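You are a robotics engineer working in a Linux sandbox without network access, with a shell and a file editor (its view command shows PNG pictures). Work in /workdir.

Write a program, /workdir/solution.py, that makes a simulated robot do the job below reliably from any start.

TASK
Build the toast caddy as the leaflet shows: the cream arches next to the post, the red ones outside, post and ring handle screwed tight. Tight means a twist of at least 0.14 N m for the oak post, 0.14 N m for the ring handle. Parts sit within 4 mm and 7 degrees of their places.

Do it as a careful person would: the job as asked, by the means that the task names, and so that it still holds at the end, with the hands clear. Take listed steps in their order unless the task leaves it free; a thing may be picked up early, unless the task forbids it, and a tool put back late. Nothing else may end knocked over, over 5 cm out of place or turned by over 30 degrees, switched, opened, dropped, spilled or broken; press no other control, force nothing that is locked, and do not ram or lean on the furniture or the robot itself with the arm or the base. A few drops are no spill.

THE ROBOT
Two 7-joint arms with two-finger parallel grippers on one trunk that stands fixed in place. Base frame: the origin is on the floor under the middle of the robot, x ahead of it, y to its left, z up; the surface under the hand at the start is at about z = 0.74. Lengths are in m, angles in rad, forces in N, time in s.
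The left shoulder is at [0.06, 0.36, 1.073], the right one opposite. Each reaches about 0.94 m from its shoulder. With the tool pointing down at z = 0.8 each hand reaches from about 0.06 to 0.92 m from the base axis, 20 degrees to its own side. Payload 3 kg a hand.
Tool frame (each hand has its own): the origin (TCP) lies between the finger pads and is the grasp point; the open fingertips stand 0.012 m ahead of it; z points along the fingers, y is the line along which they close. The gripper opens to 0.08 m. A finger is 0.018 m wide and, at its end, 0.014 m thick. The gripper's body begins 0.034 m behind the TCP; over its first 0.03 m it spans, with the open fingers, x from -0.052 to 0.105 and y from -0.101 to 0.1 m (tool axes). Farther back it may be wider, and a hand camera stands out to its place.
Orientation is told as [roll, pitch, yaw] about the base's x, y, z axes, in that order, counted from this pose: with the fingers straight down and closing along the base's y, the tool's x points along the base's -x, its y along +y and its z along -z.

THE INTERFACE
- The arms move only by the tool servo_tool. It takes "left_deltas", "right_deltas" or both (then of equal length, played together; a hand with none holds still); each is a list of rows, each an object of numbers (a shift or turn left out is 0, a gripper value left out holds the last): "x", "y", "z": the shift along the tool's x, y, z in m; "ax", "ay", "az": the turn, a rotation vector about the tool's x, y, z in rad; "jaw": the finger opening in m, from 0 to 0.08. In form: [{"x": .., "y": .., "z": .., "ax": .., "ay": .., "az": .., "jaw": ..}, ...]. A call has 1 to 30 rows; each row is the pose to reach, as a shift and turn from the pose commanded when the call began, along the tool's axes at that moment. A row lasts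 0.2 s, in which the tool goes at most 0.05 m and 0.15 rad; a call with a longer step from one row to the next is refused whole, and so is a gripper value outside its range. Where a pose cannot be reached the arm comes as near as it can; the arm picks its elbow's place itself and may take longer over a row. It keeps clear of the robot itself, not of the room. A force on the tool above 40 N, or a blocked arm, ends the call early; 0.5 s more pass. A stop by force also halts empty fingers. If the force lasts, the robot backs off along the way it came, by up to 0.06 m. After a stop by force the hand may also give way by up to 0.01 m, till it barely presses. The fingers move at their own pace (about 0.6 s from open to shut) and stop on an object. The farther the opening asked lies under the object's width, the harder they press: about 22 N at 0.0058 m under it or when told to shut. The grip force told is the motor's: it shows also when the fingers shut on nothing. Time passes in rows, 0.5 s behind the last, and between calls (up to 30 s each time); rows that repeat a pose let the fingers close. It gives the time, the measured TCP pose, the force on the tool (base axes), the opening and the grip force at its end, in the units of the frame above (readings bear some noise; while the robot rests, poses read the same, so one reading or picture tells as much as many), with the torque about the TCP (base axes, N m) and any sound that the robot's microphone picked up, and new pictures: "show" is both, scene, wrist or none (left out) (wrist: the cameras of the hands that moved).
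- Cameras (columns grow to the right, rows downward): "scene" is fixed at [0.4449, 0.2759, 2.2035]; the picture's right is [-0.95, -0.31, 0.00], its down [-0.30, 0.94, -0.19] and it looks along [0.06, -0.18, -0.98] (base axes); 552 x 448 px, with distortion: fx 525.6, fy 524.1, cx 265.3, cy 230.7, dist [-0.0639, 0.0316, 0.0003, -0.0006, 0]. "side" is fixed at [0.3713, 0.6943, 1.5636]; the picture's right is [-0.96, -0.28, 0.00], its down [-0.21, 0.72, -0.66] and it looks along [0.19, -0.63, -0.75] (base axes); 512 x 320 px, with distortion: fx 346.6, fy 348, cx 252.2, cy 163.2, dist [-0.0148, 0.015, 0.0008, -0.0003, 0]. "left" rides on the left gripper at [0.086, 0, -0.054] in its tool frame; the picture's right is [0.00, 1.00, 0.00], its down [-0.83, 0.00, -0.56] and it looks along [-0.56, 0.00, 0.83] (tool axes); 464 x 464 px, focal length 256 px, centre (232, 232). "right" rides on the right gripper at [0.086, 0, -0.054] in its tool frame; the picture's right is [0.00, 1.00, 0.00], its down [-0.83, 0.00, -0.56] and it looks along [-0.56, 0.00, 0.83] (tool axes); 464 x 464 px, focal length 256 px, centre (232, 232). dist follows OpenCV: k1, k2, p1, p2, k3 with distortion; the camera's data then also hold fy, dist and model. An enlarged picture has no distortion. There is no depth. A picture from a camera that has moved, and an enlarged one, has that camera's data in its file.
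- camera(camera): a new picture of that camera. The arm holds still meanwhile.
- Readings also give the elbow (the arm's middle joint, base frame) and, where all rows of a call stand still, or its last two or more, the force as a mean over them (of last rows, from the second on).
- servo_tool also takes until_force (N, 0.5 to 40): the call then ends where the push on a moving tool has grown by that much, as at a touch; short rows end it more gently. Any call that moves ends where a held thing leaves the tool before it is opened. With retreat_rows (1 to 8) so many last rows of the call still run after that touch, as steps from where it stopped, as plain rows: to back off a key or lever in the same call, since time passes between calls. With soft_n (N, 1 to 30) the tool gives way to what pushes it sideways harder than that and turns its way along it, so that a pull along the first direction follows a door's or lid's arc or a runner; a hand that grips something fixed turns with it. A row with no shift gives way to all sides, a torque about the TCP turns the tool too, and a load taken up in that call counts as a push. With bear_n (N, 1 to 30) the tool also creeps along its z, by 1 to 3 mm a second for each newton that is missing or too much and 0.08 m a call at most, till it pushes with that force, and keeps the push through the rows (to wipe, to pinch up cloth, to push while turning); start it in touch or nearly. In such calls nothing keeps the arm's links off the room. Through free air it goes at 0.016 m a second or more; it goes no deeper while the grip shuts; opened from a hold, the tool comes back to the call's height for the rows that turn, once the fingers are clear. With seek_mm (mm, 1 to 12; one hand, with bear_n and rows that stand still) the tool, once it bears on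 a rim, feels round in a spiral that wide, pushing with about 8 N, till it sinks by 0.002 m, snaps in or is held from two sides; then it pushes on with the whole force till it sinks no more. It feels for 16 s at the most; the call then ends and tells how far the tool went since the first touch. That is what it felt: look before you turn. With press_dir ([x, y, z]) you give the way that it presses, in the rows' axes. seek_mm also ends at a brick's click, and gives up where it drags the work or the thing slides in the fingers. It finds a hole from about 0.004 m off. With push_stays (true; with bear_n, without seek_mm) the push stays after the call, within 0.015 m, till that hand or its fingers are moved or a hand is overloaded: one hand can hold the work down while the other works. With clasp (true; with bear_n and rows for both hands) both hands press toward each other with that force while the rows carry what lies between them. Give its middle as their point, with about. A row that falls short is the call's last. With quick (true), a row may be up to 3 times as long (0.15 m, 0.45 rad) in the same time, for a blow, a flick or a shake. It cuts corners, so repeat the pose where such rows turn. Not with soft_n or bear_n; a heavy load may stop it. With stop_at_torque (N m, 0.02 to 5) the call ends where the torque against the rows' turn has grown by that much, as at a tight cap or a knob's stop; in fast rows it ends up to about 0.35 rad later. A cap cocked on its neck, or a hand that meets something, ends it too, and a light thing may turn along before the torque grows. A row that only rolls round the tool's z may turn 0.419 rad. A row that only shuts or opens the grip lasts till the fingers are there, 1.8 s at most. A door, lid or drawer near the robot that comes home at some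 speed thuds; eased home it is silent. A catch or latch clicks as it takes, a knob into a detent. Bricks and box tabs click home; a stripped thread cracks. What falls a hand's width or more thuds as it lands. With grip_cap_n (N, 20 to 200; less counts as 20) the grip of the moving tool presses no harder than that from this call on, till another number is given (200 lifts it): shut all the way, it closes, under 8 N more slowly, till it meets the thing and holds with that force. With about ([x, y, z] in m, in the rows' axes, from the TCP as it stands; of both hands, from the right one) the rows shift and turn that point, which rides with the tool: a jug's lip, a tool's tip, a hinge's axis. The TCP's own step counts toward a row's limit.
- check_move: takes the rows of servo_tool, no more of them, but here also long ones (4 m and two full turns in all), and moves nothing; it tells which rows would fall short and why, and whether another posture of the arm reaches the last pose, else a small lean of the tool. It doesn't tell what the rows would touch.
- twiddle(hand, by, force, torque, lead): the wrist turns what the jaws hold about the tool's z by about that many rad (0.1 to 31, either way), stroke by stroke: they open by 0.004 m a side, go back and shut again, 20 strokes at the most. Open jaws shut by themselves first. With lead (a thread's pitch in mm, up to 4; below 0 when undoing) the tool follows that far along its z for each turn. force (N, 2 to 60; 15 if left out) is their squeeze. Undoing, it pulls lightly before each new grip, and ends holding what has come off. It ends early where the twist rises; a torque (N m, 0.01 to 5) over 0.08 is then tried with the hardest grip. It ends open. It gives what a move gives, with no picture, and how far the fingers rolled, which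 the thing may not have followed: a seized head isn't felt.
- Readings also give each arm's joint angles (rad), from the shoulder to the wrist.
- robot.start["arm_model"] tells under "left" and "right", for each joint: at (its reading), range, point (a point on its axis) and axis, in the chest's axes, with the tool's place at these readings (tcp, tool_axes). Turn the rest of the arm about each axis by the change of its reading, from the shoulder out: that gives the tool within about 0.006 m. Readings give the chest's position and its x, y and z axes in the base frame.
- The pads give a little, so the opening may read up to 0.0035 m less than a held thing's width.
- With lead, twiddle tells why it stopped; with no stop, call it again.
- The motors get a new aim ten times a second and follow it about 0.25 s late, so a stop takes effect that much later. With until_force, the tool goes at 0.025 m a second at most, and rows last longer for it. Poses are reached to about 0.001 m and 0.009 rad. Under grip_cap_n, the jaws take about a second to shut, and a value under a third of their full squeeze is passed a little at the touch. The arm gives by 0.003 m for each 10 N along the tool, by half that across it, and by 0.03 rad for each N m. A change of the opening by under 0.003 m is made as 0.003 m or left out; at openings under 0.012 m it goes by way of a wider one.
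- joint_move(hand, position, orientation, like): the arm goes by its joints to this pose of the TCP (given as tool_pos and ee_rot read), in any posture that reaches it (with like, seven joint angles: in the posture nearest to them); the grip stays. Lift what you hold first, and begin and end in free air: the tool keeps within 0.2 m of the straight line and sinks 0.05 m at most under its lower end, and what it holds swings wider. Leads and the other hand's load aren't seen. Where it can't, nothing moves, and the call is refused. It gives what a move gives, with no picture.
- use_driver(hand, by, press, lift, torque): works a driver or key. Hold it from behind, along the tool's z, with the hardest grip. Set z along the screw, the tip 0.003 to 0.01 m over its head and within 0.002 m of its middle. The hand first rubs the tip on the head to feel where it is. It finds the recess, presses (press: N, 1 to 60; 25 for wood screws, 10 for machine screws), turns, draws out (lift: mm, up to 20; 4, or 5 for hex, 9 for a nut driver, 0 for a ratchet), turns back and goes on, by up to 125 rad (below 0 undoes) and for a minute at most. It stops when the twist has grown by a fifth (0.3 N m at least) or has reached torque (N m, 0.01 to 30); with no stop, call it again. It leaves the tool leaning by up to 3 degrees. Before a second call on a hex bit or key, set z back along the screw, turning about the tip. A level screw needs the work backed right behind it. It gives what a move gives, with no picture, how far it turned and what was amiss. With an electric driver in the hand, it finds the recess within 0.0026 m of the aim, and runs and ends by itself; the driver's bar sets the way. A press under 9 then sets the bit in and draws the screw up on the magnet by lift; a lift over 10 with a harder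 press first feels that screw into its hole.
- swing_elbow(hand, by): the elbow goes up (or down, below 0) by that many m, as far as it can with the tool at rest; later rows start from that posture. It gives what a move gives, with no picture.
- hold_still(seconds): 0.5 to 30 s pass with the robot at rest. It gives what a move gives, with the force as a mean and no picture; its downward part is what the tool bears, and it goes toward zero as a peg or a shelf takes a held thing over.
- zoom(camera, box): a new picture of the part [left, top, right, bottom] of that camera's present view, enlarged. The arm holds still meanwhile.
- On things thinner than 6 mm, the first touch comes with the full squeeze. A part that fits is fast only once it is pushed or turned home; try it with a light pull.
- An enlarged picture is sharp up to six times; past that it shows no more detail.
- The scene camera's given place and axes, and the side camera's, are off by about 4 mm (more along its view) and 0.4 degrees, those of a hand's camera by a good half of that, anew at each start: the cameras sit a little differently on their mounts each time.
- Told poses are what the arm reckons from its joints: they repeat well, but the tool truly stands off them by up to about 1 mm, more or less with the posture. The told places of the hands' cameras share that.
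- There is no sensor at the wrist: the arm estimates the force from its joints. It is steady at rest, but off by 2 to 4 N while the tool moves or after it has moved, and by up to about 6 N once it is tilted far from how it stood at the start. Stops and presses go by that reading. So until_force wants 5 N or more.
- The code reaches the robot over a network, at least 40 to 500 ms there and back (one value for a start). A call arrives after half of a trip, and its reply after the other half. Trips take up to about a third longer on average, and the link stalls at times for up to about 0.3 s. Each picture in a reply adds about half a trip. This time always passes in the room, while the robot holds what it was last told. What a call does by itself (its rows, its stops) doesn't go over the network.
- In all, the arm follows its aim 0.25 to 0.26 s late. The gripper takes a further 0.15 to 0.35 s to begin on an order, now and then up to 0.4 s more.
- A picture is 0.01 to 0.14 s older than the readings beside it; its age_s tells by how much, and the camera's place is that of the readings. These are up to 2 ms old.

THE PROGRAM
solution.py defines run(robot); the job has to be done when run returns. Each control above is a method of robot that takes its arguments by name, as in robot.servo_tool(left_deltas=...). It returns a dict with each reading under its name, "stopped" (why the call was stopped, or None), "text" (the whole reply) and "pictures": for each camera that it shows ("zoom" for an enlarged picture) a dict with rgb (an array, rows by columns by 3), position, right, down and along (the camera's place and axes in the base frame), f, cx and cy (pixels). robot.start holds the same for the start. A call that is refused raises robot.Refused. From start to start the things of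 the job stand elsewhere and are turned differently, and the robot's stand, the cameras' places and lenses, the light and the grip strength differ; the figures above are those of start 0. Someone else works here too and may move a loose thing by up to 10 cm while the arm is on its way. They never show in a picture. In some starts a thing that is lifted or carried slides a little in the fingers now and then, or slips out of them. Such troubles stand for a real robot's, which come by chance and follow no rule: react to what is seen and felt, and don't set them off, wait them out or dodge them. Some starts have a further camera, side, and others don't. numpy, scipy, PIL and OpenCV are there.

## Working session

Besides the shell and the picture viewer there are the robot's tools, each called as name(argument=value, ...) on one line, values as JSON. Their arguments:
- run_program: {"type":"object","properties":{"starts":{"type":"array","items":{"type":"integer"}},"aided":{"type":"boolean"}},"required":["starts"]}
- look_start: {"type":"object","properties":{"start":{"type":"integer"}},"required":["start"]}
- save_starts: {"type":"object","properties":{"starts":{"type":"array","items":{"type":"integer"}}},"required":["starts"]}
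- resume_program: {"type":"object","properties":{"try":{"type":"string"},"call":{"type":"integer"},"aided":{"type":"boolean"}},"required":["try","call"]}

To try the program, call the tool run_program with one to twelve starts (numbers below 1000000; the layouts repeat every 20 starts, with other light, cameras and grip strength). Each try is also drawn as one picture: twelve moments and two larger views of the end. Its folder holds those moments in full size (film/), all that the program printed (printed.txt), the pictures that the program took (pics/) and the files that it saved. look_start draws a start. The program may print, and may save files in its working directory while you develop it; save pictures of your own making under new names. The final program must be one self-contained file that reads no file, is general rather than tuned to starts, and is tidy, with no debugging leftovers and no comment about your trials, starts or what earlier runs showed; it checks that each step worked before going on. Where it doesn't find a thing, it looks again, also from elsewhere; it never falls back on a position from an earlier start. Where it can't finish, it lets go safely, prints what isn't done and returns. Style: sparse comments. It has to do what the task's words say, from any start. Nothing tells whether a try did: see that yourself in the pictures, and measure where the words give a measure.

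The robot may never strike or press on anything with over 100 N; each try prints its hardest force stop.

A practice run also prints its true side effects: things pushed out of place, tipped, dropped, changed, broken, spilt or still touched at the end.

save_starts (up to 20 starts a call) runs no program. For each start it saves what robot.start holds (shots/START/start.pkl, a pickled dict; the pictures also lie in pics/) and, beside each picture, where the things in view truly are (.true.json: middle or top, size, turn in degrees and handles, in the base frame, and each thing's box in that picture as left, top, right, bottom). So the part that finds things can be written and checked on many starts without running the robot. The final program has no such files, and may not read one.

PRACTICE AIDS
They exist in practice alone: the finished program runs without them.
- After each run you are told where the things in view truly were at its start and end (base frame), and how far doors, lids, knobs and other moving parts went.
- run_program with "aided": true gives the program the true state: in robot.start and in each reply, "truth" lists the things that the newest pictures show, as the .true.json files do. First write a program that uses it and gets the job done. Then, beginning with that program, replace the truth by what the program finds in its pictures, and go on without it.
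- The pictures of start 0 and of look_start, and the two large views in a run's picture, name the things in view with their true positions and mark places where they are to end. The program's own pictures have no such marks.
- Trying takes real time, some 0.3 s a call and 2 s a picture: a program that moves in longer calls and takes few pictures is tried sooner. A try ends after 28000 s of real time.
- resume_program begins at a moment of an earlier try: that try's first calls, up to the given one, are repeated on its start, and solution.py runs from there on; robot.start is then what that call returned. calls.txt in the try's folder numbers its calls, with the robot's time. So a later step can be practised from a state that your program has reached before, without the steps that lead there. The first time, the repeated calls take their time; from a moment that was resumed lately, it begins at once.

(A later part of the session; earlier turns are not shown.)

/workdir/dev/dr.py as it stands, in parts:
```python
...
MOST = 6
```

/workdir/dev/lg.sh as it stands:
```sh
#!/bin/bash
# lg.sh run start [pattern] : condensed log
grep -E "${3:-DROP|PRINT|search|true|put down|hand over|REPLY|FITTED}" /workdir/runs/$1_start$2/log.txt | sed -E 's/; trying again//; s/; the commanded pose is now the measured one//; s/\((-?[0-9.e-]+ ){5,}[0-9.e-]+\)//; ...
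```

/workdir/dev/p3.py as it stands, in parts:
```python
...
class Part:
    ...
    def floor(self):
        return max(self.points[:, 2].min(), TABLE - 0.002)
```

run_program(starts=[51,41,44,46,49,54,55,57,59,40,52,58], aided=true)

```text
start 51: the program ran to its end; ended at 1286 s after 767 calls; force stops 0; side effects: none; picture: runs/022_start51/film.png
truly, at the start (base frame, m): toast caddy base middle [0.658, -0.054, 0.755], turned 179.0 degrees; tall arch middle [0.579, 0.287, 0.795], turned -90.0 degrees; tall arch middle [0.579, 0.217, 0.795], turned -90.0 degrees; low arch middle [0.578, 0.322, 0.785], turned -90.0 degrees; low arch middle [0.579, 0.252, 0.785], turned -90.0 degrees; tall arch middle [0.575, -0.305, 0.795], turned -100.0 degrees; tall arch middle [0.568, -0.34, 0.795], turned -100.0 degrees; low arch middle [0.581, -0.271, 0.785], turned -100.0 degrees; low arch middle [0.562, -0.374, 0.785], turned -100.0 degrees; crumb tray middle [0.732, 0.26, 0.755], turned 158.0 degrees; butter pot middle [0.564, 0.374, 0.768], turned -98.0 degrees; crumb tray middle [0.694, -0.245, 0.753], turned -120.0 degrees; jam pot middle [0.748, -0.386, 0.768], turned -114.0 degrees; oak post middle [0.688, 0.366, 0.81], turned -90.0 degrees; ring handle middle [0.646, -0.477, 0.754], turned 15.0 degrees; teal drying board middle [0.654, 0.291, 0.753], turned -90.0 degrees
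truly, at the end (base frame, m): toast caddy base middle [0.611, -0.054, 0.755], turned 178.0 degrees; tall arch middle [0.552, -0.053, 0.8], turned -2.0 degrees; tall arch middle [0.571, -0.052, 0.8], turned -2.0 degrees; low arch middle [0.529, -0.052, 0.789], turned 178.0 degrees; low arch middle [0.505, -0.05, 0.789], turned -2.0 degrees; tall arch middle [0.671, -0.057, 0.8], turned 178.0 degrees; tall arch middle [0.651, -0.055, 0.8], turned 178.0 degrees; low arch middle [0.717, -0.057, 0.789], turned 178.0 degrees; low arch middle [0.695, -0.057, 0.789], turned 178.0 degrees; crumb tray middle [0.685, -0.057, 0.759], turned 178.0 degrees; butter pot middle [0.459, -0.049, 0.772], turned 0.0 degrees; crumb tray middle [0.539, -0.052, 0.759], turned -2.0 degrees; jam pot middle [0.764, -0.06, 0.772], turned -89.0 degrees; oak post middle [0.611, -0.054, 0.82], turned 78.0 degrees; ring handle middle [0.611, -0.054, 0.903], turned 177.0 degrees; teal drying board middle [0.642, -0.356, 0.753], turned -100.0 degrees
The toast caddy is built.

start 41: the program ran to its end; ended at 1338 s after 781 calls; force stops 0; side effects: none; picture: runs/022_start41/film.png
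truly, at the start (base frame, m): toast caddy base middle [0.552, -0.03, 0.755], turned 107.0 degrees; tall arch middle [0.47, 0.302, 0.795], turned -92.0 degrees; tall arch middle [0.467, 0.232, 0.795], turned -92.0 degrees; low arch middle [0.472, 0.337, 0.785], turned -92.0 degrees; low arch middle [0.469, 0.267, 0.785], turned -92.0 degrees; tall arch middle [0.47, -0.337, 0.795], turned -90.0 degrees; tall arch middle [0.47, -0.372, 0.795], turned -90.0 degrees; low arch middle [0.47, -0.302, 0.785], turned -90.0 degrees; low arch middle [0.47, -0.407, 0.785], turned -90.0 degrees; crumb tray middle [0.664, 0.301, 0.755], turned -20.0 degrees; butter pot middle [0.402, 0.387, 0.768], turned -171.0 degrees; crumb tray middle [0.634, -0.332, 0.755], turned -111.0 degrees; jam pot middle [0.66, -0.42, 0.768], turned -90.0 degrees; oak post middle [0.583, 0.375, 0.81], turned -92.0 degrees; ring handle middle [0.638, -0.491, 0.754], turned -33.0 degrees; teal drying board middle [0.545, -0.375, 0.753], turned -90.0 degrees
truly, at the end (base frame, m): toast caddy base middle [0.552, -0.032, 0.755], turned 107.0 degrees; tall arch middle [0.535, 0.025, 0.8], turned -73.0 degrees; tall arch middle [0.563, -0.07, 0.8], turned -73.0 degrees; low arch middle [0.576, -0.112, 0.789], turned -73.0 degrees; low arch middle [0.583, -0.133, 0.789], turned -73.0 degrees; tall arch middle [0.571, -0.091, 0.799], turned -73.0 degrees; tall arch middle [0.541, 0.007, 0.8], turned 107.0 degrees; low arch middle [0.522, 0.07, 0.789], turned 107.0 degrees; low arch middle [0.528, 0.047, 0.789], turned 107.0 degrees; crumb tray middle [0.531, 0.038, 0.759], turned -74.0 degrees; butter pot middle [0.509, 0.115, 0.772], turned -175.0 degrees; crumb tray middle [0.573, -0.101, 0.759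], turned 107.0 degrees; jam pot middle [0.596, -0.178, 0.772], turned -67.0 degrees; oak post middle [0.552, -0.032, 0.82], turned -128.0 degrees; ring handle middle [0.552, -0.032, 0.903], turned -72.0 degrees; teal drying board middle [0.546, -0.375, 0.753], turned -90.0 degrees
The toast caddy is built.

start 44: the program ran to its end; ended at 480 s after 288 calls; force stops 0; side effects: tc tray1 is still touched; picture: runs/022_start44/film.png
truly, at the start (base frame, m): toast caddy base middle [0.61, 0.005, 0.755], turned 140.0 degrees; tall arch middle [0.524, 0.323, 0.795], turned -86.0 degrees; tall arch middle [0.529, 0.253, 0.795], turned -86.0 degrees; low arch middle [0.521, 0.358, 0.785], turned -86.0 degrees; low arch middle [0.526, 0.288, 0.785], turned -86.0 degrees; tall arch middle [0.52, -0.287, 0.795], turned -90.0 degrees; tall arch middle [0.52, -0.322, 0.795], turned -90.0 degrees; low arch middle [0.52, -0.252, 0.785], turned -90.0 degrees; low arch middle [0.52, -0.357, 0.785], turned -90.0 degrees; crumb tray middle [0.671, 0.337, 0.755], turned 138.0 degrees; butter pot middle [0.556, 0.412, 0.768], turned -97.0 degrees; crumb tray middle [0.685, -0.283, 0.755], turned -56.0 degrees; jam pot middle [0.71, -0.37, 0.768], turned -90.0 degrees; oak post middle [0.627, 0.409, 0.81], turned -86.0 degrees; ring handle middle [0.565, -0.504, 0.749], turned -95.0 degrees; teal drying board middle [0.595, -0.325, 0.753], turned -90.0 degrees
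truly, at the end (base frame, m): toast caddy base middle [0.609, 0.003, 0.755], turned 139.0 degrees; tall arch middle [0.524, 0.323, 0.795], turned -86.0 degrees; tall arch middle [0.529, 0.253, 0.795], turned -86.0 degrees; low arch middle [0.521, 0.358, 0.785], turned -86.0 degrees; low arch middle [0.526, 0.288, 0.785], turned -86.0 degrees; tall arch middle [0.52, -0.287, 0.795], turned -90.0 degrees; tall arch middle [0.52, -0.322, 0.795], turned -90.0 degrees; low arch middle [0.52, -0.252, 0.785], turned -90.0 degrees; low arch middle [0.52, -0.357, 0.785], turned -90.0 degrees; crumb tray middle [0.671, 0.337, 0.755], turned 138.0 degrees; butter pot middle [0.556, 0.412, 0.768], turned -97.0 degrees; crumb tray middle [0.68, -0.184, 0.764], turned 9.0 degrees; jam pot middle [0.71, -0.37, 0.768], turned -90.0 degrees; oak post middle [0.609, 0.003, 0.82], turned -117.0 degrees; ring handle middle [0.565, -0.504, 0.749], turned -95.0 degrees; teal drying board middle [0.595, -0.325, 0.753], turned -90.0 degrees
Not done: the crumb tray could not be fitted. Not fitted: 4 cream arch, 4 red arch, 1 jam pot, 1 butter pot, 2 crumb tray, 1 ring handle
The hands are not clear: no room to put the crumb tray down

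start 46: the program ran to its end; ended at 1407 s after 807 calls; force stops 0; side effects: none; picture: runs/022_start46/film.png
truly, at the start (base frame, m): toast caddy base middle [0.562, 0.045, 0.755], turned 5.0 degrees; tall arch middle [0.475, 0.376, 0.795], turned -96.0 degrees; tall arch middle [0.468, 0.306, 0.795], turned -96.0 degrees; low arch middle [0.479, 0.41, 0.785], turned -96.0 degrees; low arch middle [0.471, 0.341, 0.785], turned -96.0 degrees; tall arch middle [0.47, -0.237, 0.795], turned -90.0 degrees; tall arch middle [0.47, -0.272, 0.795], turned -90.0 degrees; low arch middle [0.47, -0.202, 0.785], turned -90.0 degrees; low arch middle [0.47, -0.307, 0.785], turned -90.0 degrees; crumb tray middle [0.591, 0.29, 0.755], turned 98.0 degrees; butter pot middle [0.687, 0.359, 0.768], turned -146.0 degrees; crumb tray middle [0.6, -0.23, 0.755], turned -90.0 degrees; jam pot middle [0.495, -0.141, 0.76], turned -15.0 degrees; oak post middle [0.593, 0.441, 0.81], turned -96.0 degrees; ring handle middle [0.55, -0.365, 0.76], turned 116.0 degrees; teal drying board middle [0.545, -0.275, 0.753], turned -90.0 degrees
truly, at the end (base frame, m): toast caddy base middle [0.562, 0.046, 0.755], turned 4.0 degrees; tall arch middle [0.621, 0.05, 0.8], turned 4.0 degrees; tall arch middle [0.6, 0.048, 0.8], turned 4.0 degrees; low arch middle [0.644, 0.051, 0.789], turned 4.0 degrees; low arch middle [0.668, 0.052, 0.789], turned 4.0 degrees; tall arch middle [0.503, 0.043, 0.8], turned -176.0 degrees; tall arch middle [0.525, 0.043, 0.8], turned -176.0 degrees; low arch middle [0.48, 0.042, 0.789], turned -176.0 degrees; low arch middle [0.456, 0.04, 0.789], turned -176.0 degrees; crumb tray middle [0.635, 0.051, 0.759], turned -176.0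 degrees; butter pot middle [0.715, 0.056, 0.772], turned -17.0 degrees; crumb tray middle [0.49, 0.042, 0.759], turned -176.0 degrees; jam pot middle [0.409, 0.037, 0.772], turned -173.0 degrees; oak post middle [0.562, 0.046, 0.82], turned 179.0 degrees; ring handle middle [0.562, 0.046, 0.903], turned 3.0 degrees; teal drying board middle [0.55, 0.371, 0.753], turned -96.0 degrees
The toast caddy is built.

start 49: the program ran to its end; ended at 1389 s after 705 calls; force stops 0; side effects: none; picture: runs/022_start49/film.png
truly, at the start (base frame, m): toast caddy base middle [0.674, -0.042, 0.755], turned -89.0 degrees; tall arch middle [0.574, 0.288, 0.795], turned -95.0 degrees; tall arch middle [0.568, 0.218, 0.795], turned -95.0 degrees; low arch middle [0.577, 0.323, 0.785], turned -95.0 degrees; low arch middle [0.571, 0.253, 0.785], turned -95.0 degrees; tall arch middle [0.566, -0.322, 0.795], turned -89.0 degrees; tall arch middle [0.567, -0.357, 0.795], turned -89.0 degrees; low arch middle [0.566, -0.287, 0.785], turned -89.0 degrees; low arch middle [0.567, -0.392, 0.785], turned -89.0 degrees; crumb tray middle [0.751, 0.207, 0.755], turned 85.0 degrees; butter pot middle [0.816, 0.332, 0.767], turned -65.0 degrees; crumb tray middle [0.75, -0.308, 0.755], turned 153.0 degrees; jam pot middle [0.757, -0.403, 0.768], turned -89.0 degrees; oak post middle [0.691, 0.355, 0.81], turned -95.0 degrees; ring handle middle [0.683, -0.444, 0.757], turned -146.0 degrees; teal drying board middle [0.642, -0.359, 0.753], turned -89.0 degrees
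truly, at the end (base frame, m): toast caddy base middle [0.675, -0.041, 0.755], turned -89.0 degrees; tall arch middle [0.675, 0.018, 0.8], turned 91.0 degrees; tall arch middle [0.676, -0.103, 0.8], turned 91.0 degrees; low arch middle [0.676, -0.147, 0.789], turned 91.0 degrees; low arch middle [0.675, 0.065, 0.789], turned 91.0 degrees; tall arch middle [0.676, -0.081, 0.8], turned 90.0 degrees; tall arch middle [0.676, -0.001, 0.8], turned 90.0 degrees; low arch middle [0.674, 0.043, 0.789], turned 91.0 degrees; low arch middle [0.676, -0.125, 0.789], turned 91.0 degrees; crumb tray middle [0.675, 0.033, 0.759], turned 91.0 degrees; butter pot middle [0.674, 0.111, 0.772], turned -109.0 degrees; crumb tray middle [0.676, -0.115, 0.759], turned -90.0 degrees; jam pot middle [0.677, -0.193, 0.772], turned -110.0 degrees; oak post middle [0.675, -0.041, 0.82], turned -38.0 degrees; ring handle middle [0.675, -0.041, 0.903], turned -89.0 degrees; teal drying board middle [0.642, -0.359, 0.753], turned -89.0 degrees
The toast caddy is built.

start 54: the program ran to its end; ended at 1210 s after 663 calls; force stops 0; side effects: none; picture: runs/022_start54/film.png
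truly, at the start (base frame, m): toast caddy base middle [0.546, -0.095, 0.755], turned -102.0 degrees; tall arch middle [0.42, 0.233, 0.795], turned -87.0 degrees; tall arch middle [0.423, 0.163, 0.795], turned -87.0 degrees; low arch middle [0.418, 0.268, 0.785], turned -87.0 degrees; low arch middle [0.422, 0.198, 0.785], turned -87.0 degrees; tall arch middle [0.42, -0.387, 0.795], turned -90.0 degrees; tall arch middle [0.42, -0.422, 0.795], turned -90.0 degrees; low arch middle [0.42, -0.352, 0.785], turned -90.0 degrees; low arch middle [0.42, -0.457, 0.785], turned -90.0 degrees; crumb tray middle [0.62, 0.204, 0.755], turned 148.0 degrees; butter pot middle [0.594, 0.307, 0.768], turned 34.0 degrees; crumb tray middle [0.594, -0.354, 0.755], turned 161.0 degrees; jam pot middle [0.601, -0.445, 0.768], turned 83.0 degrees; oak post middle [0.526, 0.316, 0.81], turned -87.0 degrees; ring handle middle [0.484, -0.592, 0.749], turned 148.0 degrees; teal drying board middle [0.495, 0.24, 0.753], turned -87.0 degrees
truly, at the end (base frame, m): toast caddy base middle [0.546, -0.098, 0.755], turned -103.0 degrees; tall arch middle [0.533, -0.156, 0.8], turned 77.0 degrees; tall arch middle [0.554, -0.059, 0.8], turned 78.0 degrees; low arch middle [0.523, -0.202, 0.789], turned 77.0 degrees; low arch middle [0.527, -0.181, 0.789], turned 77.0 degrees; tall arch middle [0.559, -0.038, 0.8], turned -103.0 degrees; tall arch middle [0.536, -0.138, 0.8], turned -103.0 degrees; low arch middle [0.568, 0.005, 0.789], turned -103.0 degrees; low arch middle [0.564, -0.016, 0.789], turned -103.0 degrees; crumb tray middle [0.561, -0.027, 0.759], turned 78.0 degrees; butter pot middle [0.579, 0.05, 0.772], turned 80.0 degrees; crumb tray middle [0.53, -0.17, 0.759],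 turned -102.0 degrees; jam pot middle [0.512, -0.247, 0.772], turned 13.0 degrees; oak post middle [0.546, -0.098, 0.82], turned 3.0 degrees; ring handle middle [0.546, -0.098, 0.903], turned -103.0 degrees; teal drying board middle [0.495, -0.425, 0.753], turned -90.0 degrees
The toast caddy is built.

start 55: the program ran to its end; ended at 1582 s after 827 calls; force stops 0; side effects: none; picture: runs/022_start55/film.png
truly, at the start (base frame, m): toast caddy base middle [0.569, 0.091, 0.755], turned -90.0 degrees; tall arch middle [0.471, 0.425, 0.795], turned -89.0 degrees; tall arch middle [0.472, 0.355, 0.795], turned -89.0 degrees; low arch middle [0.47, 0.46, 0.785], turned -89.0 degrees; low arch middle [0.472, 0.39, 0.785], turned -89.0 degrees; tall arch middle [0.484, -0.183, 0.795], turned -90.0 degrees; tall arch middle [0.484, -0.218, 0.795], turned -90.0 degrees; low arch middle [0.484, -0.148, 0.785], turned -90.0 degrees; low arch middle [0.483, -0.253, 0.785], turned -90.0 degrees; crumb tray middle [0.594, 0.338, 0.755], turned 169.0 degrees; butter pot middle [0.686, 0.443, 0.768], turned 30.0 degrees; crumb tray middle [0.64, -0.151, 0.755], turned 150.0 degrees; jam pot middle [0.635, -0.253, 0.768], turned 177.0 degrees; oak post middle [0.58, 0.505, 0.81], turned -89.0 degrees; ring handle middle [0.521, -0.332, 0.752], turned 174.0 degrees; teal drying board middle [0.559, -0.221, 0.753], turned -90.0 degrees
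truly, at the end (base frame, m): toast caddy base middle [0.567, 0.092, 0.755], turned -90.0 degrees; tall arch middle [0.567, 0.033, 0.8], turned -90.0 degrees; tall arch middle [0.567, 0.05, 0.8], turned -90.0 degrees; low arch middle [0.567, 0.198, 0.789], turned 90.0 degrees; low arch middle [0.567, 0.174, 0.789], turned -90.0 degrees; tall arch middle [0.567, 0.151, 0.8], turned 90.0 degrees; tall arch middle [0.567, 0.132, 0.8], turned -90.0 degrees; low arch middle [0.566, 0.01, 0.789], turned 90.0 degrees; low arch middle [0.567, -0.014, 0.789], turned 90.0 degrees; crumb tray middle [0.567, 0.165, 0.759], turned -89.0 degrees; butter pot middle [0.566, 0.245, 0.772], turned -116.0 degrees; crumb tray middle [0.567, 0.018, 0.759], turned -90.0 degrees; jam pot middle [0.566, -0.06, 0.772], turned 152.0 degrees; oak post middle [0.567, 0.092, 0.82], turned 10.0 degrees; ring handle middle [0.567, 0.092, 0.903], turned -91.0 degrees; teal drying board middle [0.547, 0.43, 0.753], turned -89.0 degrees
The toast caddy is built.

start 57: the program ran to its end; ended at 2768 s after 1372 calls; force stops 0; side effects: none; picture: runs/022_start57/film.png
truly, at the start (base frame, m): toast caddy base middle [0.655, 0.119, 0.755], turned 4.0 degrees; tall arch middle [0.568, 0.351, 0.795], turned -81.0 degrees; tall arch middle [0.58, 0.281, 0.795], turned -81.0 degrees; low arch middle [0.563, 0.385, 0.785], turned -81.0 degrees; low arch middle [0.574, 0.316, 0.785], turned -81.0 degrees; tall arch middle [0.57, -0.237, 0.795], turned -90.0 degrees; tall arch middle [0.57, -0.272, 0.795], turned -90.0 degrees; low arch middle [0.57, -0.202, 0.785], turned -90.0 degrees; low arch middle [0.57, -0.307, 0.785], turned -90.0 degrees; crumb tray middle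 [0.737, 0.33, 0.755], turned -81.0 degrees; butter pot middle [0.58, 0.475, 0.765], turned -168.0 degrees; crumb tray middle [0.531, -0.141, 0.752], turned -23.0 degrees; jam pot middle [0.76, -0.32, 0.768], turned -90.0 degrees; oak post middle [0.665, 0.445, 0.81], turned -81.0 degrees; ring handle middle [0.655, -0.356, 0.757], turned -135.0 degrees; teal drying board middle [0.645, -0.275, 0.753], turned -90.0 degrees
truly, at the end (base frame, m): toast caddy base middle [0.63, 0.117, 0.755], turned 4.0 degrees; tall arch middle [0.689, 0.121, 0.8], turned 4.0 degrees; tall arch middle [0.667, 0.12, 0.8], turned 4.0 degrees; low arch middle [0.712, 0.123, 0.789], turned 4.0 degrees; low arch middle [0.735, 0.124, 0.789], turned 4.0 degrees; tall arch middle [0.592, 0.115, 0.8], turned -176.0 degrees; tall arch middle [0.57, 0.114, 0.8], turned -176.0 degrees; low arch middle [0.524, 0.111, 0.789], turned -176.0 degrees; low arch middle [0.546, 0.112, 0.789], turned -177.0 degrees; crumb tray middle [0.702, 0.121, 0.759], turned -177.0 degrees; butter pot middle [0.782, 0.126, 0.772], turned 67.0 degrees; crumb tray middle [0.557, 0.112, 0.759], turned 4.0 degrees; jam pot middle [0.477, 0.108, 0.772], turned -91.0 degrees; oak post middle [0.63, 0.117, 0.82], turned 92.0 degrees; ring handle middle [0.63, 0.117, 0.903], turned 4.0 degrees; teal drying board middle [0.642, 0.365, 0.753], turned -81.0 degrees
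The toast caddy is built.

start 59: the program ran to its end; ended at 2423 s after 1289 calls; force stops 0; side effects: tc arch2 on the floor; picture: runs/022_start59/film.png
truly, at the start (base frame, m): toast caddy base middle [0.598, -0.044, 0.755], turned -113.0 degrees; tall arch middle [0.518, 0.285, 0.795], turned -91.0 degrees; tall arch middle [0.517, 0.215, 0.795], turned -91.0 degrees; low arch middle [0.518, 0.32, 0.785], turned -91.0 degrees; low arch middle [0.517, 0.25, 0.785], turned -91.0 degrees; tall arch middle [0.52, -0.337, 0.795], turned -90.0 degrees; tall arch middle [0.52, -0.372, 0.795], turned -90.0 degrees; low arch middle [0.52, -0.302, 0.785], turned -90.0 degrees; low arch middle [0.52, -0.407, 0.785], turned -90.0 degrees; crumb tray middle [0.633, 0.282, 0.755], turned -109.0 degrees; butter pot middle [0.759, 0.256, 0.766], turned 162.0 degrees; crumb tray middle [0.709, -0.315, 0.755], turned -59.0 degrees; jam pot middle [0.71, -0.42, 0.768], turned -90.0 degrees; oak post middle [0.629, 0.362, 0.81], turned -91.0 degrees; ring handle middle [0.538, -0.487, 0.754], turned 36.0 degrees; teal drying board middle [0.595, -0.375, 0.753], turned -90.0 degrees
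truly, at the end (base frame, m): toast caddy base middle [0.596, -0.046, 0.755], turned -114.0 degrees; tall arch middle [0.611, -0.012, 0.8], turned 66.0 degrees; tall arch middle [0.62, 0.008, 0.8], turned 66.0 degrees; low arch middle [0.341, -0.021, 0.002], turned -27.0 degrees; low arch middle [0.639, 0.051, 0.789], turned 66.0 degrees; tall arch middle [0.579, -0.085, 0.8], turned -114.0 degrees; tall arch middle [0.572, -0.1, 0.8], turned -114.0 degrees; low arch middle [0.562, -0.123, 0.789], turned -114.0 degrees; low arch middle [0.63, 0.029, 0.789], turned -114.0 degrees; crumb tray middle [0.568, -0.113, 0.759], turned 66.0 degrees; butter pot middle [0.759, 0.256, 0.766], turned 162.0 degrees; crumb tray middle [0.626, 0.021, 0.759], turned -114.0 degrees; jam pot middle [0.71, -0.42, 0.768], turned -90.0 degrees; oak post middle [0.596, -0.046, 0.82], turned -16.0 degrees; ring handle middle [0.538, -0.487, 0.754], turned 36.0 degrees; teal drying board middle [0.595, -0.375, 0.753], turned -90.0 degrees
Not done: the red arch could not be fitted. Not fitted: 1 red arch, 1 jam pot, 1 butter pot, 1 ring handle

start 40: the program ran to its end; ended at 1267 s after 718 calls; force stops 0; side effects: none; picture: runs/022_start40/film.png
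truly, at the start (base frame, m): toast caddy base middle [0.606, -0.022, 0.755], turned 12.0 degrees; tall arch middle [0.537, 0.334, 0.795], turned -90.0 degrees; tall arch middle [0.537, 0.264, 0.795], turned -90.0 degrees; low arch middle [0.537, 0.369, 0.785], turned -90.0 degrees; low arch middle [0.537, 0.299, 0.785], turned -90.0 degrees; tall arch middle [0.517, -0.287, 0.795], turned -88.0 degrees; tall arch middle [0.519, -0.322, 0.795], turned -88.0 degrees; low arch middle [0.516, -0.252, 0.785], turned -88.0 degrees; low arch middle [0.52, -0.356, 0.785], turned -88.0 degrees; crumb tray middle [0.683, 0.173, 0.747], turned -29.0 degrees; butter pot middle [0.716, 0.438, 0.768], turned -101.0 degrees; crumb tray middle [0.635, -0.213, 0.755], turned 123.0 degrees; jam pot middle [0.71, -0.362, 0.768], turned -88.0 degrees; oak post middle [0.647, 0.412, 0.81], turned -90.0 degrees; ring handle middle [0.664, -0.438, 0.752], turned 178.0 degrees; teal drying board middle [0.594, -0.322, 0.753], turned -88.0 degrees
truly, at the end (base frame, m): toast caddy base middle [0.581, -0.029, 0.755], turned 12.0 degrees; tall arch middle [0.542, -0.037, 0.8], turned 11.0 degrees; tall arch middle [0.52, -0.042, 0.8], turned 12.0 degrees; low arch middle [0.685, -0.009, 0.789], turned 12.0 degrees; low arch middle [0.477, -0.051, 0.789], turned 12.0 degrees; tall arch middle [0.639, -0.017, 0.8], turned -168.0 degrees; tall arch middle [0.617, -0.021, 0.8], turned -168.0 degrees; low arch middle [0.663, -0.012, 0.789], turned -168.0 degrees; low arch middle [0.498, -0.046, 0.789], turned -168.0 degrees; crumb tray middle [0.653, -0.015, 0.759], turned -168.0 degrees; butter pot middle [0.73, 0.001, 0.772], turned 107.0 degrees; crumb tray middle [0.51, -0.044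, 0.759], turned -168.0 degrees; jam pot middle [0.431, -0.06, 0.772], turned -43.0 degrees; oak post middle [0.581, -0.029, 0.82], turned -8.0 degrees; ring handle middle [0.581, -0.029, 0.903], turned -169.0 degrees; teal drying board middle [0.594, -0.322, 0.753], turned -88.0 degrees
The toast caddy is built.

start 52: the program ran to its end; ended at 1253 s after 760 calls; force stops 0; side effects: none; picture: runs/022_start52/film.png
truly, at the start (base frame, m): toast caddy base middle [0.596, -0.004, 0.755], turned 160.0 degrees; tall arch middle [0.532, 0.401, 0.795], turned -90.0 degrees; tall arch middle [0.532, 0.331, 0.795], turned -90.0 degrees; low arch middle [0.532, 0.436, 0.785], turned -90.0 degrees; low arch middle [0.532, 0.366, 0.785], turned -90.0 degrees; tall arch middle [0.551, -0.226, 0.795], turned -96.0 degrees; tall arch middle [0.547, -0.261, 0.795], turned -96.0 degrees; low arch middle [0.554, -0.191, 0.785], turned -96.0 degrees; low arch middle [0.543, -0.295, 0.785], turned -96.0 degrees; crumb tray middle [0.632, 0.213, 0.747], turned -143.0 degrees; butter pot middle [0.752, 0.265, 0.76], turned -163.0 degrees; crumb tray middle [0.69, -0.207, 0.755], turned 129.0 degrees; jam pot middle [0.693, -0.307, 0.768], turned 64.0 degrees; oak post middle [0.642, 0.479, 0.81], turned -90.0 degrees; ring handle middle [0.643, -0.38, 0.757], turned -178.0 degrees; teal drying board middle [0.621, -0.271, 0.753], turned -96.0 degrees
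truly, at the end (base frame, m): toast caddy base middle [0.596, -0.007, 0.755], turned 160.0 degrees; tall arch middle [0.558, 0.006, 0.8], turned -19.0 degrees; tall arch middle [0.54, 0.012, 0.8], turned -20.0 degrees; low arch middle [0.696, -0.043, 0.789], turned -19.0 degrees; low arch middle [0.517, 0.02, 0.789], turned -20.0 degrees; tall arch middle [0.631, -0.02, 0.8], turned -20.0 degrees; tall arch middle [0.652, -0.027, 0.8], turned 160.0 degrees; low arch middle [0.673, -0.035, 0.789], turned 160.0 degrees; low arch middle [0.496, 0.028, 0.789], turned 160.0 degrees; crumb tray middle [0.665, -0.032, 0.759], turned -20.0 degrees; butter pot middle [0.452, 0.044, 0.772], turned 177.0 degrees; crumb tray middle [0.528, 0.017, 0.759], turned -19.0 degrees; jam pot middle [0.74, -0.058, 0.772], turned -128.0 degrees; oak post middle [0.596, -0.007, 0.82], turned 82.0 degrees; ring handle middle [0.596, -0.007, 0.903], turned 160.0 degrees; teal drying board middle [0.607, 0.404, 0.753], turned -90.0 degrees
The toast caddy is built.

start 58: the program ran to its end; ended at 1841 s after 994 calls; force stops 0; side effects: none; picture: runs/022_start58/film.png
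truly, at the start (base frame, m): toast caddy base middle [0.597, -0.013, 0.755], turned 166.0 degrees; tall arch middle [0.52, 0.272, 0.795], turned -90.0 degrees; tall arch middle [0.52, 0.202, 0.795], turned -90.0 degrees; low arch middle [0.52, 0.307, 0.785], turned -90.0 degrees; low arch middle [0.52, 0.237, 0.785], turned -90.0 degrees; tall arch middle [0.505, -0.296, 0.795], turned -81.0 degrees; tall arch middle [0.511, -0.331, 0.795], turned -81.0 degrees; low arch middle [0.499, -0.262, 0.785], turned -81.0 degrees; low arch middle [0.516, -0.365, 0.785], turned -81.0 degrees; crumb tray middle [0.724, 0.193, 0.755], turned -170.0 degrees; butter pot middle [0.735, 0.341, 0.768], turned -14.0 degrees; crumb tray middle [0.611, -0.261, 0.755], turned -50.0 degrees; jam pot middle [0.689, -0.352, 0.768], turned 113.0 degrees; oak post middle [0.63, 0.35, 0.81], turned -90.0 degrees; ring handle middle [0.525, -0.509, 0.749], turned 107.0 degrees; teal drying board middle [0.585, -0.322, 0.753], turned -81.0 degrees
truly, at the end (base frame, m): toast caddy base middle [0.597, -0.013, 0.755], turned 154.0 degrees; tall arch middle [0.65, -0.04, 0.8], turned -26.0 degrees; tall arch middle [0.543, 0.013, 0.8], turned -26.0 degrees; low arch middle [0.523, 0.023, 0.789], turned -26.0 degrees; low arch middle [0.502, 0.034, 0.789], turned -27.0 degrees; tall arch middle [0.563, 0.004, 0.8], turned 154.0 degrees; tall arch middle [0.63, -0.03, 0.8], turned -26.0 degrees; low arch middle [0.692, -0.06, 0.789], turned 154.0 degrees; low arch middle [0.672, -0.05, 0.789], turned 154.0 degrees; crumb tray middle [0.663, -0.045, 0.759], turned -27.0 degrees; butter pot middle [0.46, 0.055, 0.772], turned 126.0 degrees; crumb tray middle [0.531, 0.02, 0.761], turned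 153.0 degrees; jam pot middle [0.733, -0.08, 0.772], turned 94.0 degrees; oak post middle [0.597, -0.013, 0.82], turned 47.0 degrees; ring handle middle [0.597, -0.013, 0.903], turned -26.0 degrees; teal drying board middle [0.585, -0.322, 0.753], turned -81.0 degrees
The toast caddy is built.
```

```bash
cd /workdir/dev
P="DROP|PRINT|search|put down|hand over|REPLY|FITTED|chose|met|nudge|unwind"; echo == 44; ./lg.sh 022 44 "$P" | head -24; echo == 59; ./lg.sh 022 59 "$P|true" | sed -n 1,200p | grep -n "" | sed -n '18,62p' | cut -d: -f2-; grep -c DROP ../runs/022_start*/log.txt | tr '\n' ' ' | sed 's#../runs/022_##g; s#/log.txt##g'
```

```text
== 44
9 t46 chose left oak post [629 408 811] 4.1 16 0.025 [0 0 102] [0.02 0.02 -1.00]
14 t76 DROP oak post [619 215 939]
22 t100 search oak post 0.49 [623 158 755] [0.07 -1.00 -0.00]  ..#20
24 t100 chose left oak post [623 158 755] 2.1 0 0.025 [1 2 43] [0.00 -0.00 -1.00]
29 t126 hand over 0
34 t147 unwind left [-2.4 0.8 2.4 2.6 -0.6 1.3 0.3]
[oak ok] 54 t272 chose right crumb tray [684 -283 756] 2.8 1 0.046 [15.0 0.0 17.0] [-0.03 0.02 -1.00]
59 t290 DROP crumb tray [674 -186 840]
67 t323 search crumb tray 0.8 [680 -185 755] [0.03 -0.21 0.98]  ..#40
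69 t323 chose right crumb tray [680 -185 755] 1.9 1 0.046 [15.0 0.0 17.0] [-0.03 0.21 -0.98]
73 t334 met [-0.0 0.4 -8.1] [1.5 1.6 -3.1] [0.0 0.6 1.5] [0.01 -0.07 0.06] (-0.0037 0.015)
74 t336 PRINT the fingers met something on the way to the crumb tray
81 t362 search crumb tray 0.99 [680 -185 755] [0.03 -0.28 0.96]  ..#47
83 t362 chose right crumb tray [680 -185 755] 1.3 1 0.046 [15.0 0.0 17.0] [-0.03 0.28 -0.96]
87 t374 met [-0.2 0.2 -8.0] [2.9 -3.6 -1.7] [1.0 -0.1 2.3] [-0.11 0.02 0.05] (-0.0019 0.016)
88 t375 PRINT the fingers met something on the way to the crumb tray
95 t412 search crumb tray 0.89 [680 -185 755] [0.02 -0.27 0.96]  ..#54
97 t418 chose right crumb tray [680 -185 755] 0.57 1 0.046 [-15.0 0.0 18.5] [0.27 0.30 -0.91]
101 t429 met [-0.5 0.5 -8.9] [0.4 -3.0 0.0] [0.9 0.1 1.3] [0.03 0.10 0.13] (-0.0025 0.0074)
102 t430 PRINT the fingers met something on the way to the crumb tray
109 t459 search crumb tray 1.0 [679 -185 755] [0.03 -0.28 0.96]  ..#61
111 t463 chose right crumb tray [679 -185 755] 1.9 0 0.074 [0.0 -0.5 9.1] [0.01 0.00 -1.00]
116 t480 PRINT no room to put the crumb tray down
117 t480 PRINT no room to put the crumb tray down
== 59
106 t564   true [568 529 747] err 2 tilt 0 2
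107 t564 chose left crumb tray [568 530 745] 2.4 1 0.046 [15.0 0.0 17.0] [0.02 -0.03 -1.00]
[crumb ok] 125 t621 chose left cream arch [518 286 795] 4.0 2 0.005 [31 0 90] [-0.42 0.00 -0.91]
130 t647 DROP cream arch [549 277 1000]
138 t684 search cream arch 0.88 [517 287 794] [-0.02 -0.00 1.00]  ..#72
139 t684   true [517 286 796] err 2 tilt 0 1
140 t684 chose left cream arch [517 287 794] 4.0 2 0.005 [31 0 90] [-0.42 0.01 -0.91]
145 t704 REPLY stopped in row 3 (left hand): the held thing left the tool
153 t746 search cream arch 0.8 [545 272 788] [-0.09 -0.55 0.83]  ..#79
154 t746   true [546 272 788] err 1 tilt 34 34
155 t746 chose left cream arch [545 272 788] 3.5 1 0.005 [40 0 85] [-0.48 0.54 -0.69]
[cream ok] 170 t806 chose left cream arch [517 216 795] 3.5 2 0.005 [31 0 90] [-0.44 0.01 -0.90]
175 t834 DROP cream arch [589 45 960]
183 t873 search cream arch 0.76 [576 117 756] [-0.64 0.71 -0.29]  ..#93
184 t873   true [576 116 756] err 1 tilt 106 107
185 t873 chose left cream arch [576 117 756] 2.1 0 0.014 [52 0 50] [-0.05 -0.03 -1.00]
190 t904 hand over 4
195 t930 unwind left [-2.4 0.9 2.3 2.6 -0.6 1.3 0.4]
[cream ok] 206 t970 chose right cream arch [518 -335 795] 4.1 2 0.005 [31 0 90] [-0.42 0.02 -0.91]
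[cream ok] 221 t1018 chose right cream arch [519 -371 795] 3.5 2 0.005 [31 0 90] [-0.44 0.01 -0.90]
[cream ok] 252 t1091 chose right red arch [519 -406 783] 3.3 2 0.005 [40 0 64] [-0.58 0.01 -0.81]
263 t1136 REPLY right hand out of reach, approached as far as the arm can: row 1 (row 1: the arm is stretched; short by 0.017 m and 0.0 rad)
[red ok] 268 t1144 chose left red arch [518 320 784] 3.4 2 0.005 [31 0 69] [-0.42 -0.01 -0.91]
273 t1162 REPLY heard: thud stopped in row 22 (left hand): the held thing left the tool
274 t1162 REPLY hold_still heard: thud
282 t1209 search red arch 0.086 [635 20 868] [-0.92 0.37 0.09]  ..#138
283 t1209   true [341 -21 2] err 916 tilt 90 85
286 t1233 search red arch 0.17 [718 -616 790] [-0.79 0.20 0.59]  ..#142 #143 #144
287 t1233   true [341 -21 2] err 1057 tilt 90 54
293 t1258 search red arch 0.068 [690 -632 769] [0.14 0.08 0.99]  ..#148
294 t1258   true [341 -21 2] err 1041 tilt 90 9
295 t1265 chose left red arch [517 251 784] 3.4 2 0.005 [31 0 69] [-0.43 0.00 -0.90]
[red ok] 310 t1323 chose right red arch [517 -300 784] 3.4 2 0.005 [40 0 64] [-0.54 0.04 -0.84]
[red ok] 325 t1365 PRINT no red arch in sight that can be picked up
329 t1394 search red arch 0.22 [690 -537 789] [0.01 0.70 0.71]  ..#167 #168 #169
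330 t1394   true [341 -21 2] err 1004 tilt 90 45
336 t1422 search red arch 0.085 [700 -592 775] [-0.35 0.19 0.92]  ..#173
337 t1422   true [341 -21 2] err 1026 tilt 90 24
338 t1422 PRINT no red arch in sight that can be picked up
342 t1452 search red arch 0.18 [683 -540 791] [-0.46 0.52 0.72]  ..#178 #179 #180
343 t1452   true [341 -21 2] err 1004 tilt 90 44
349 t1476 search red arch 0.095 [712 -620 764] [-0.58 0.02 0.81]  ..#184
350 t1476   true [341 -21 2] err 1038 tilt 90 36
351 t1476 PRINT no red arch in sight that can be picked up
355 t1506 search red arch 0.25 [713 -603 770] [-0.50 0.33 0.80]  ..#189 #190 #191
start40:4 start41:3 start44:2 start46:5 start49:3 start51:4 start52:5 start54:2 start55:6 start57:4 start58:3 start59:3 
```

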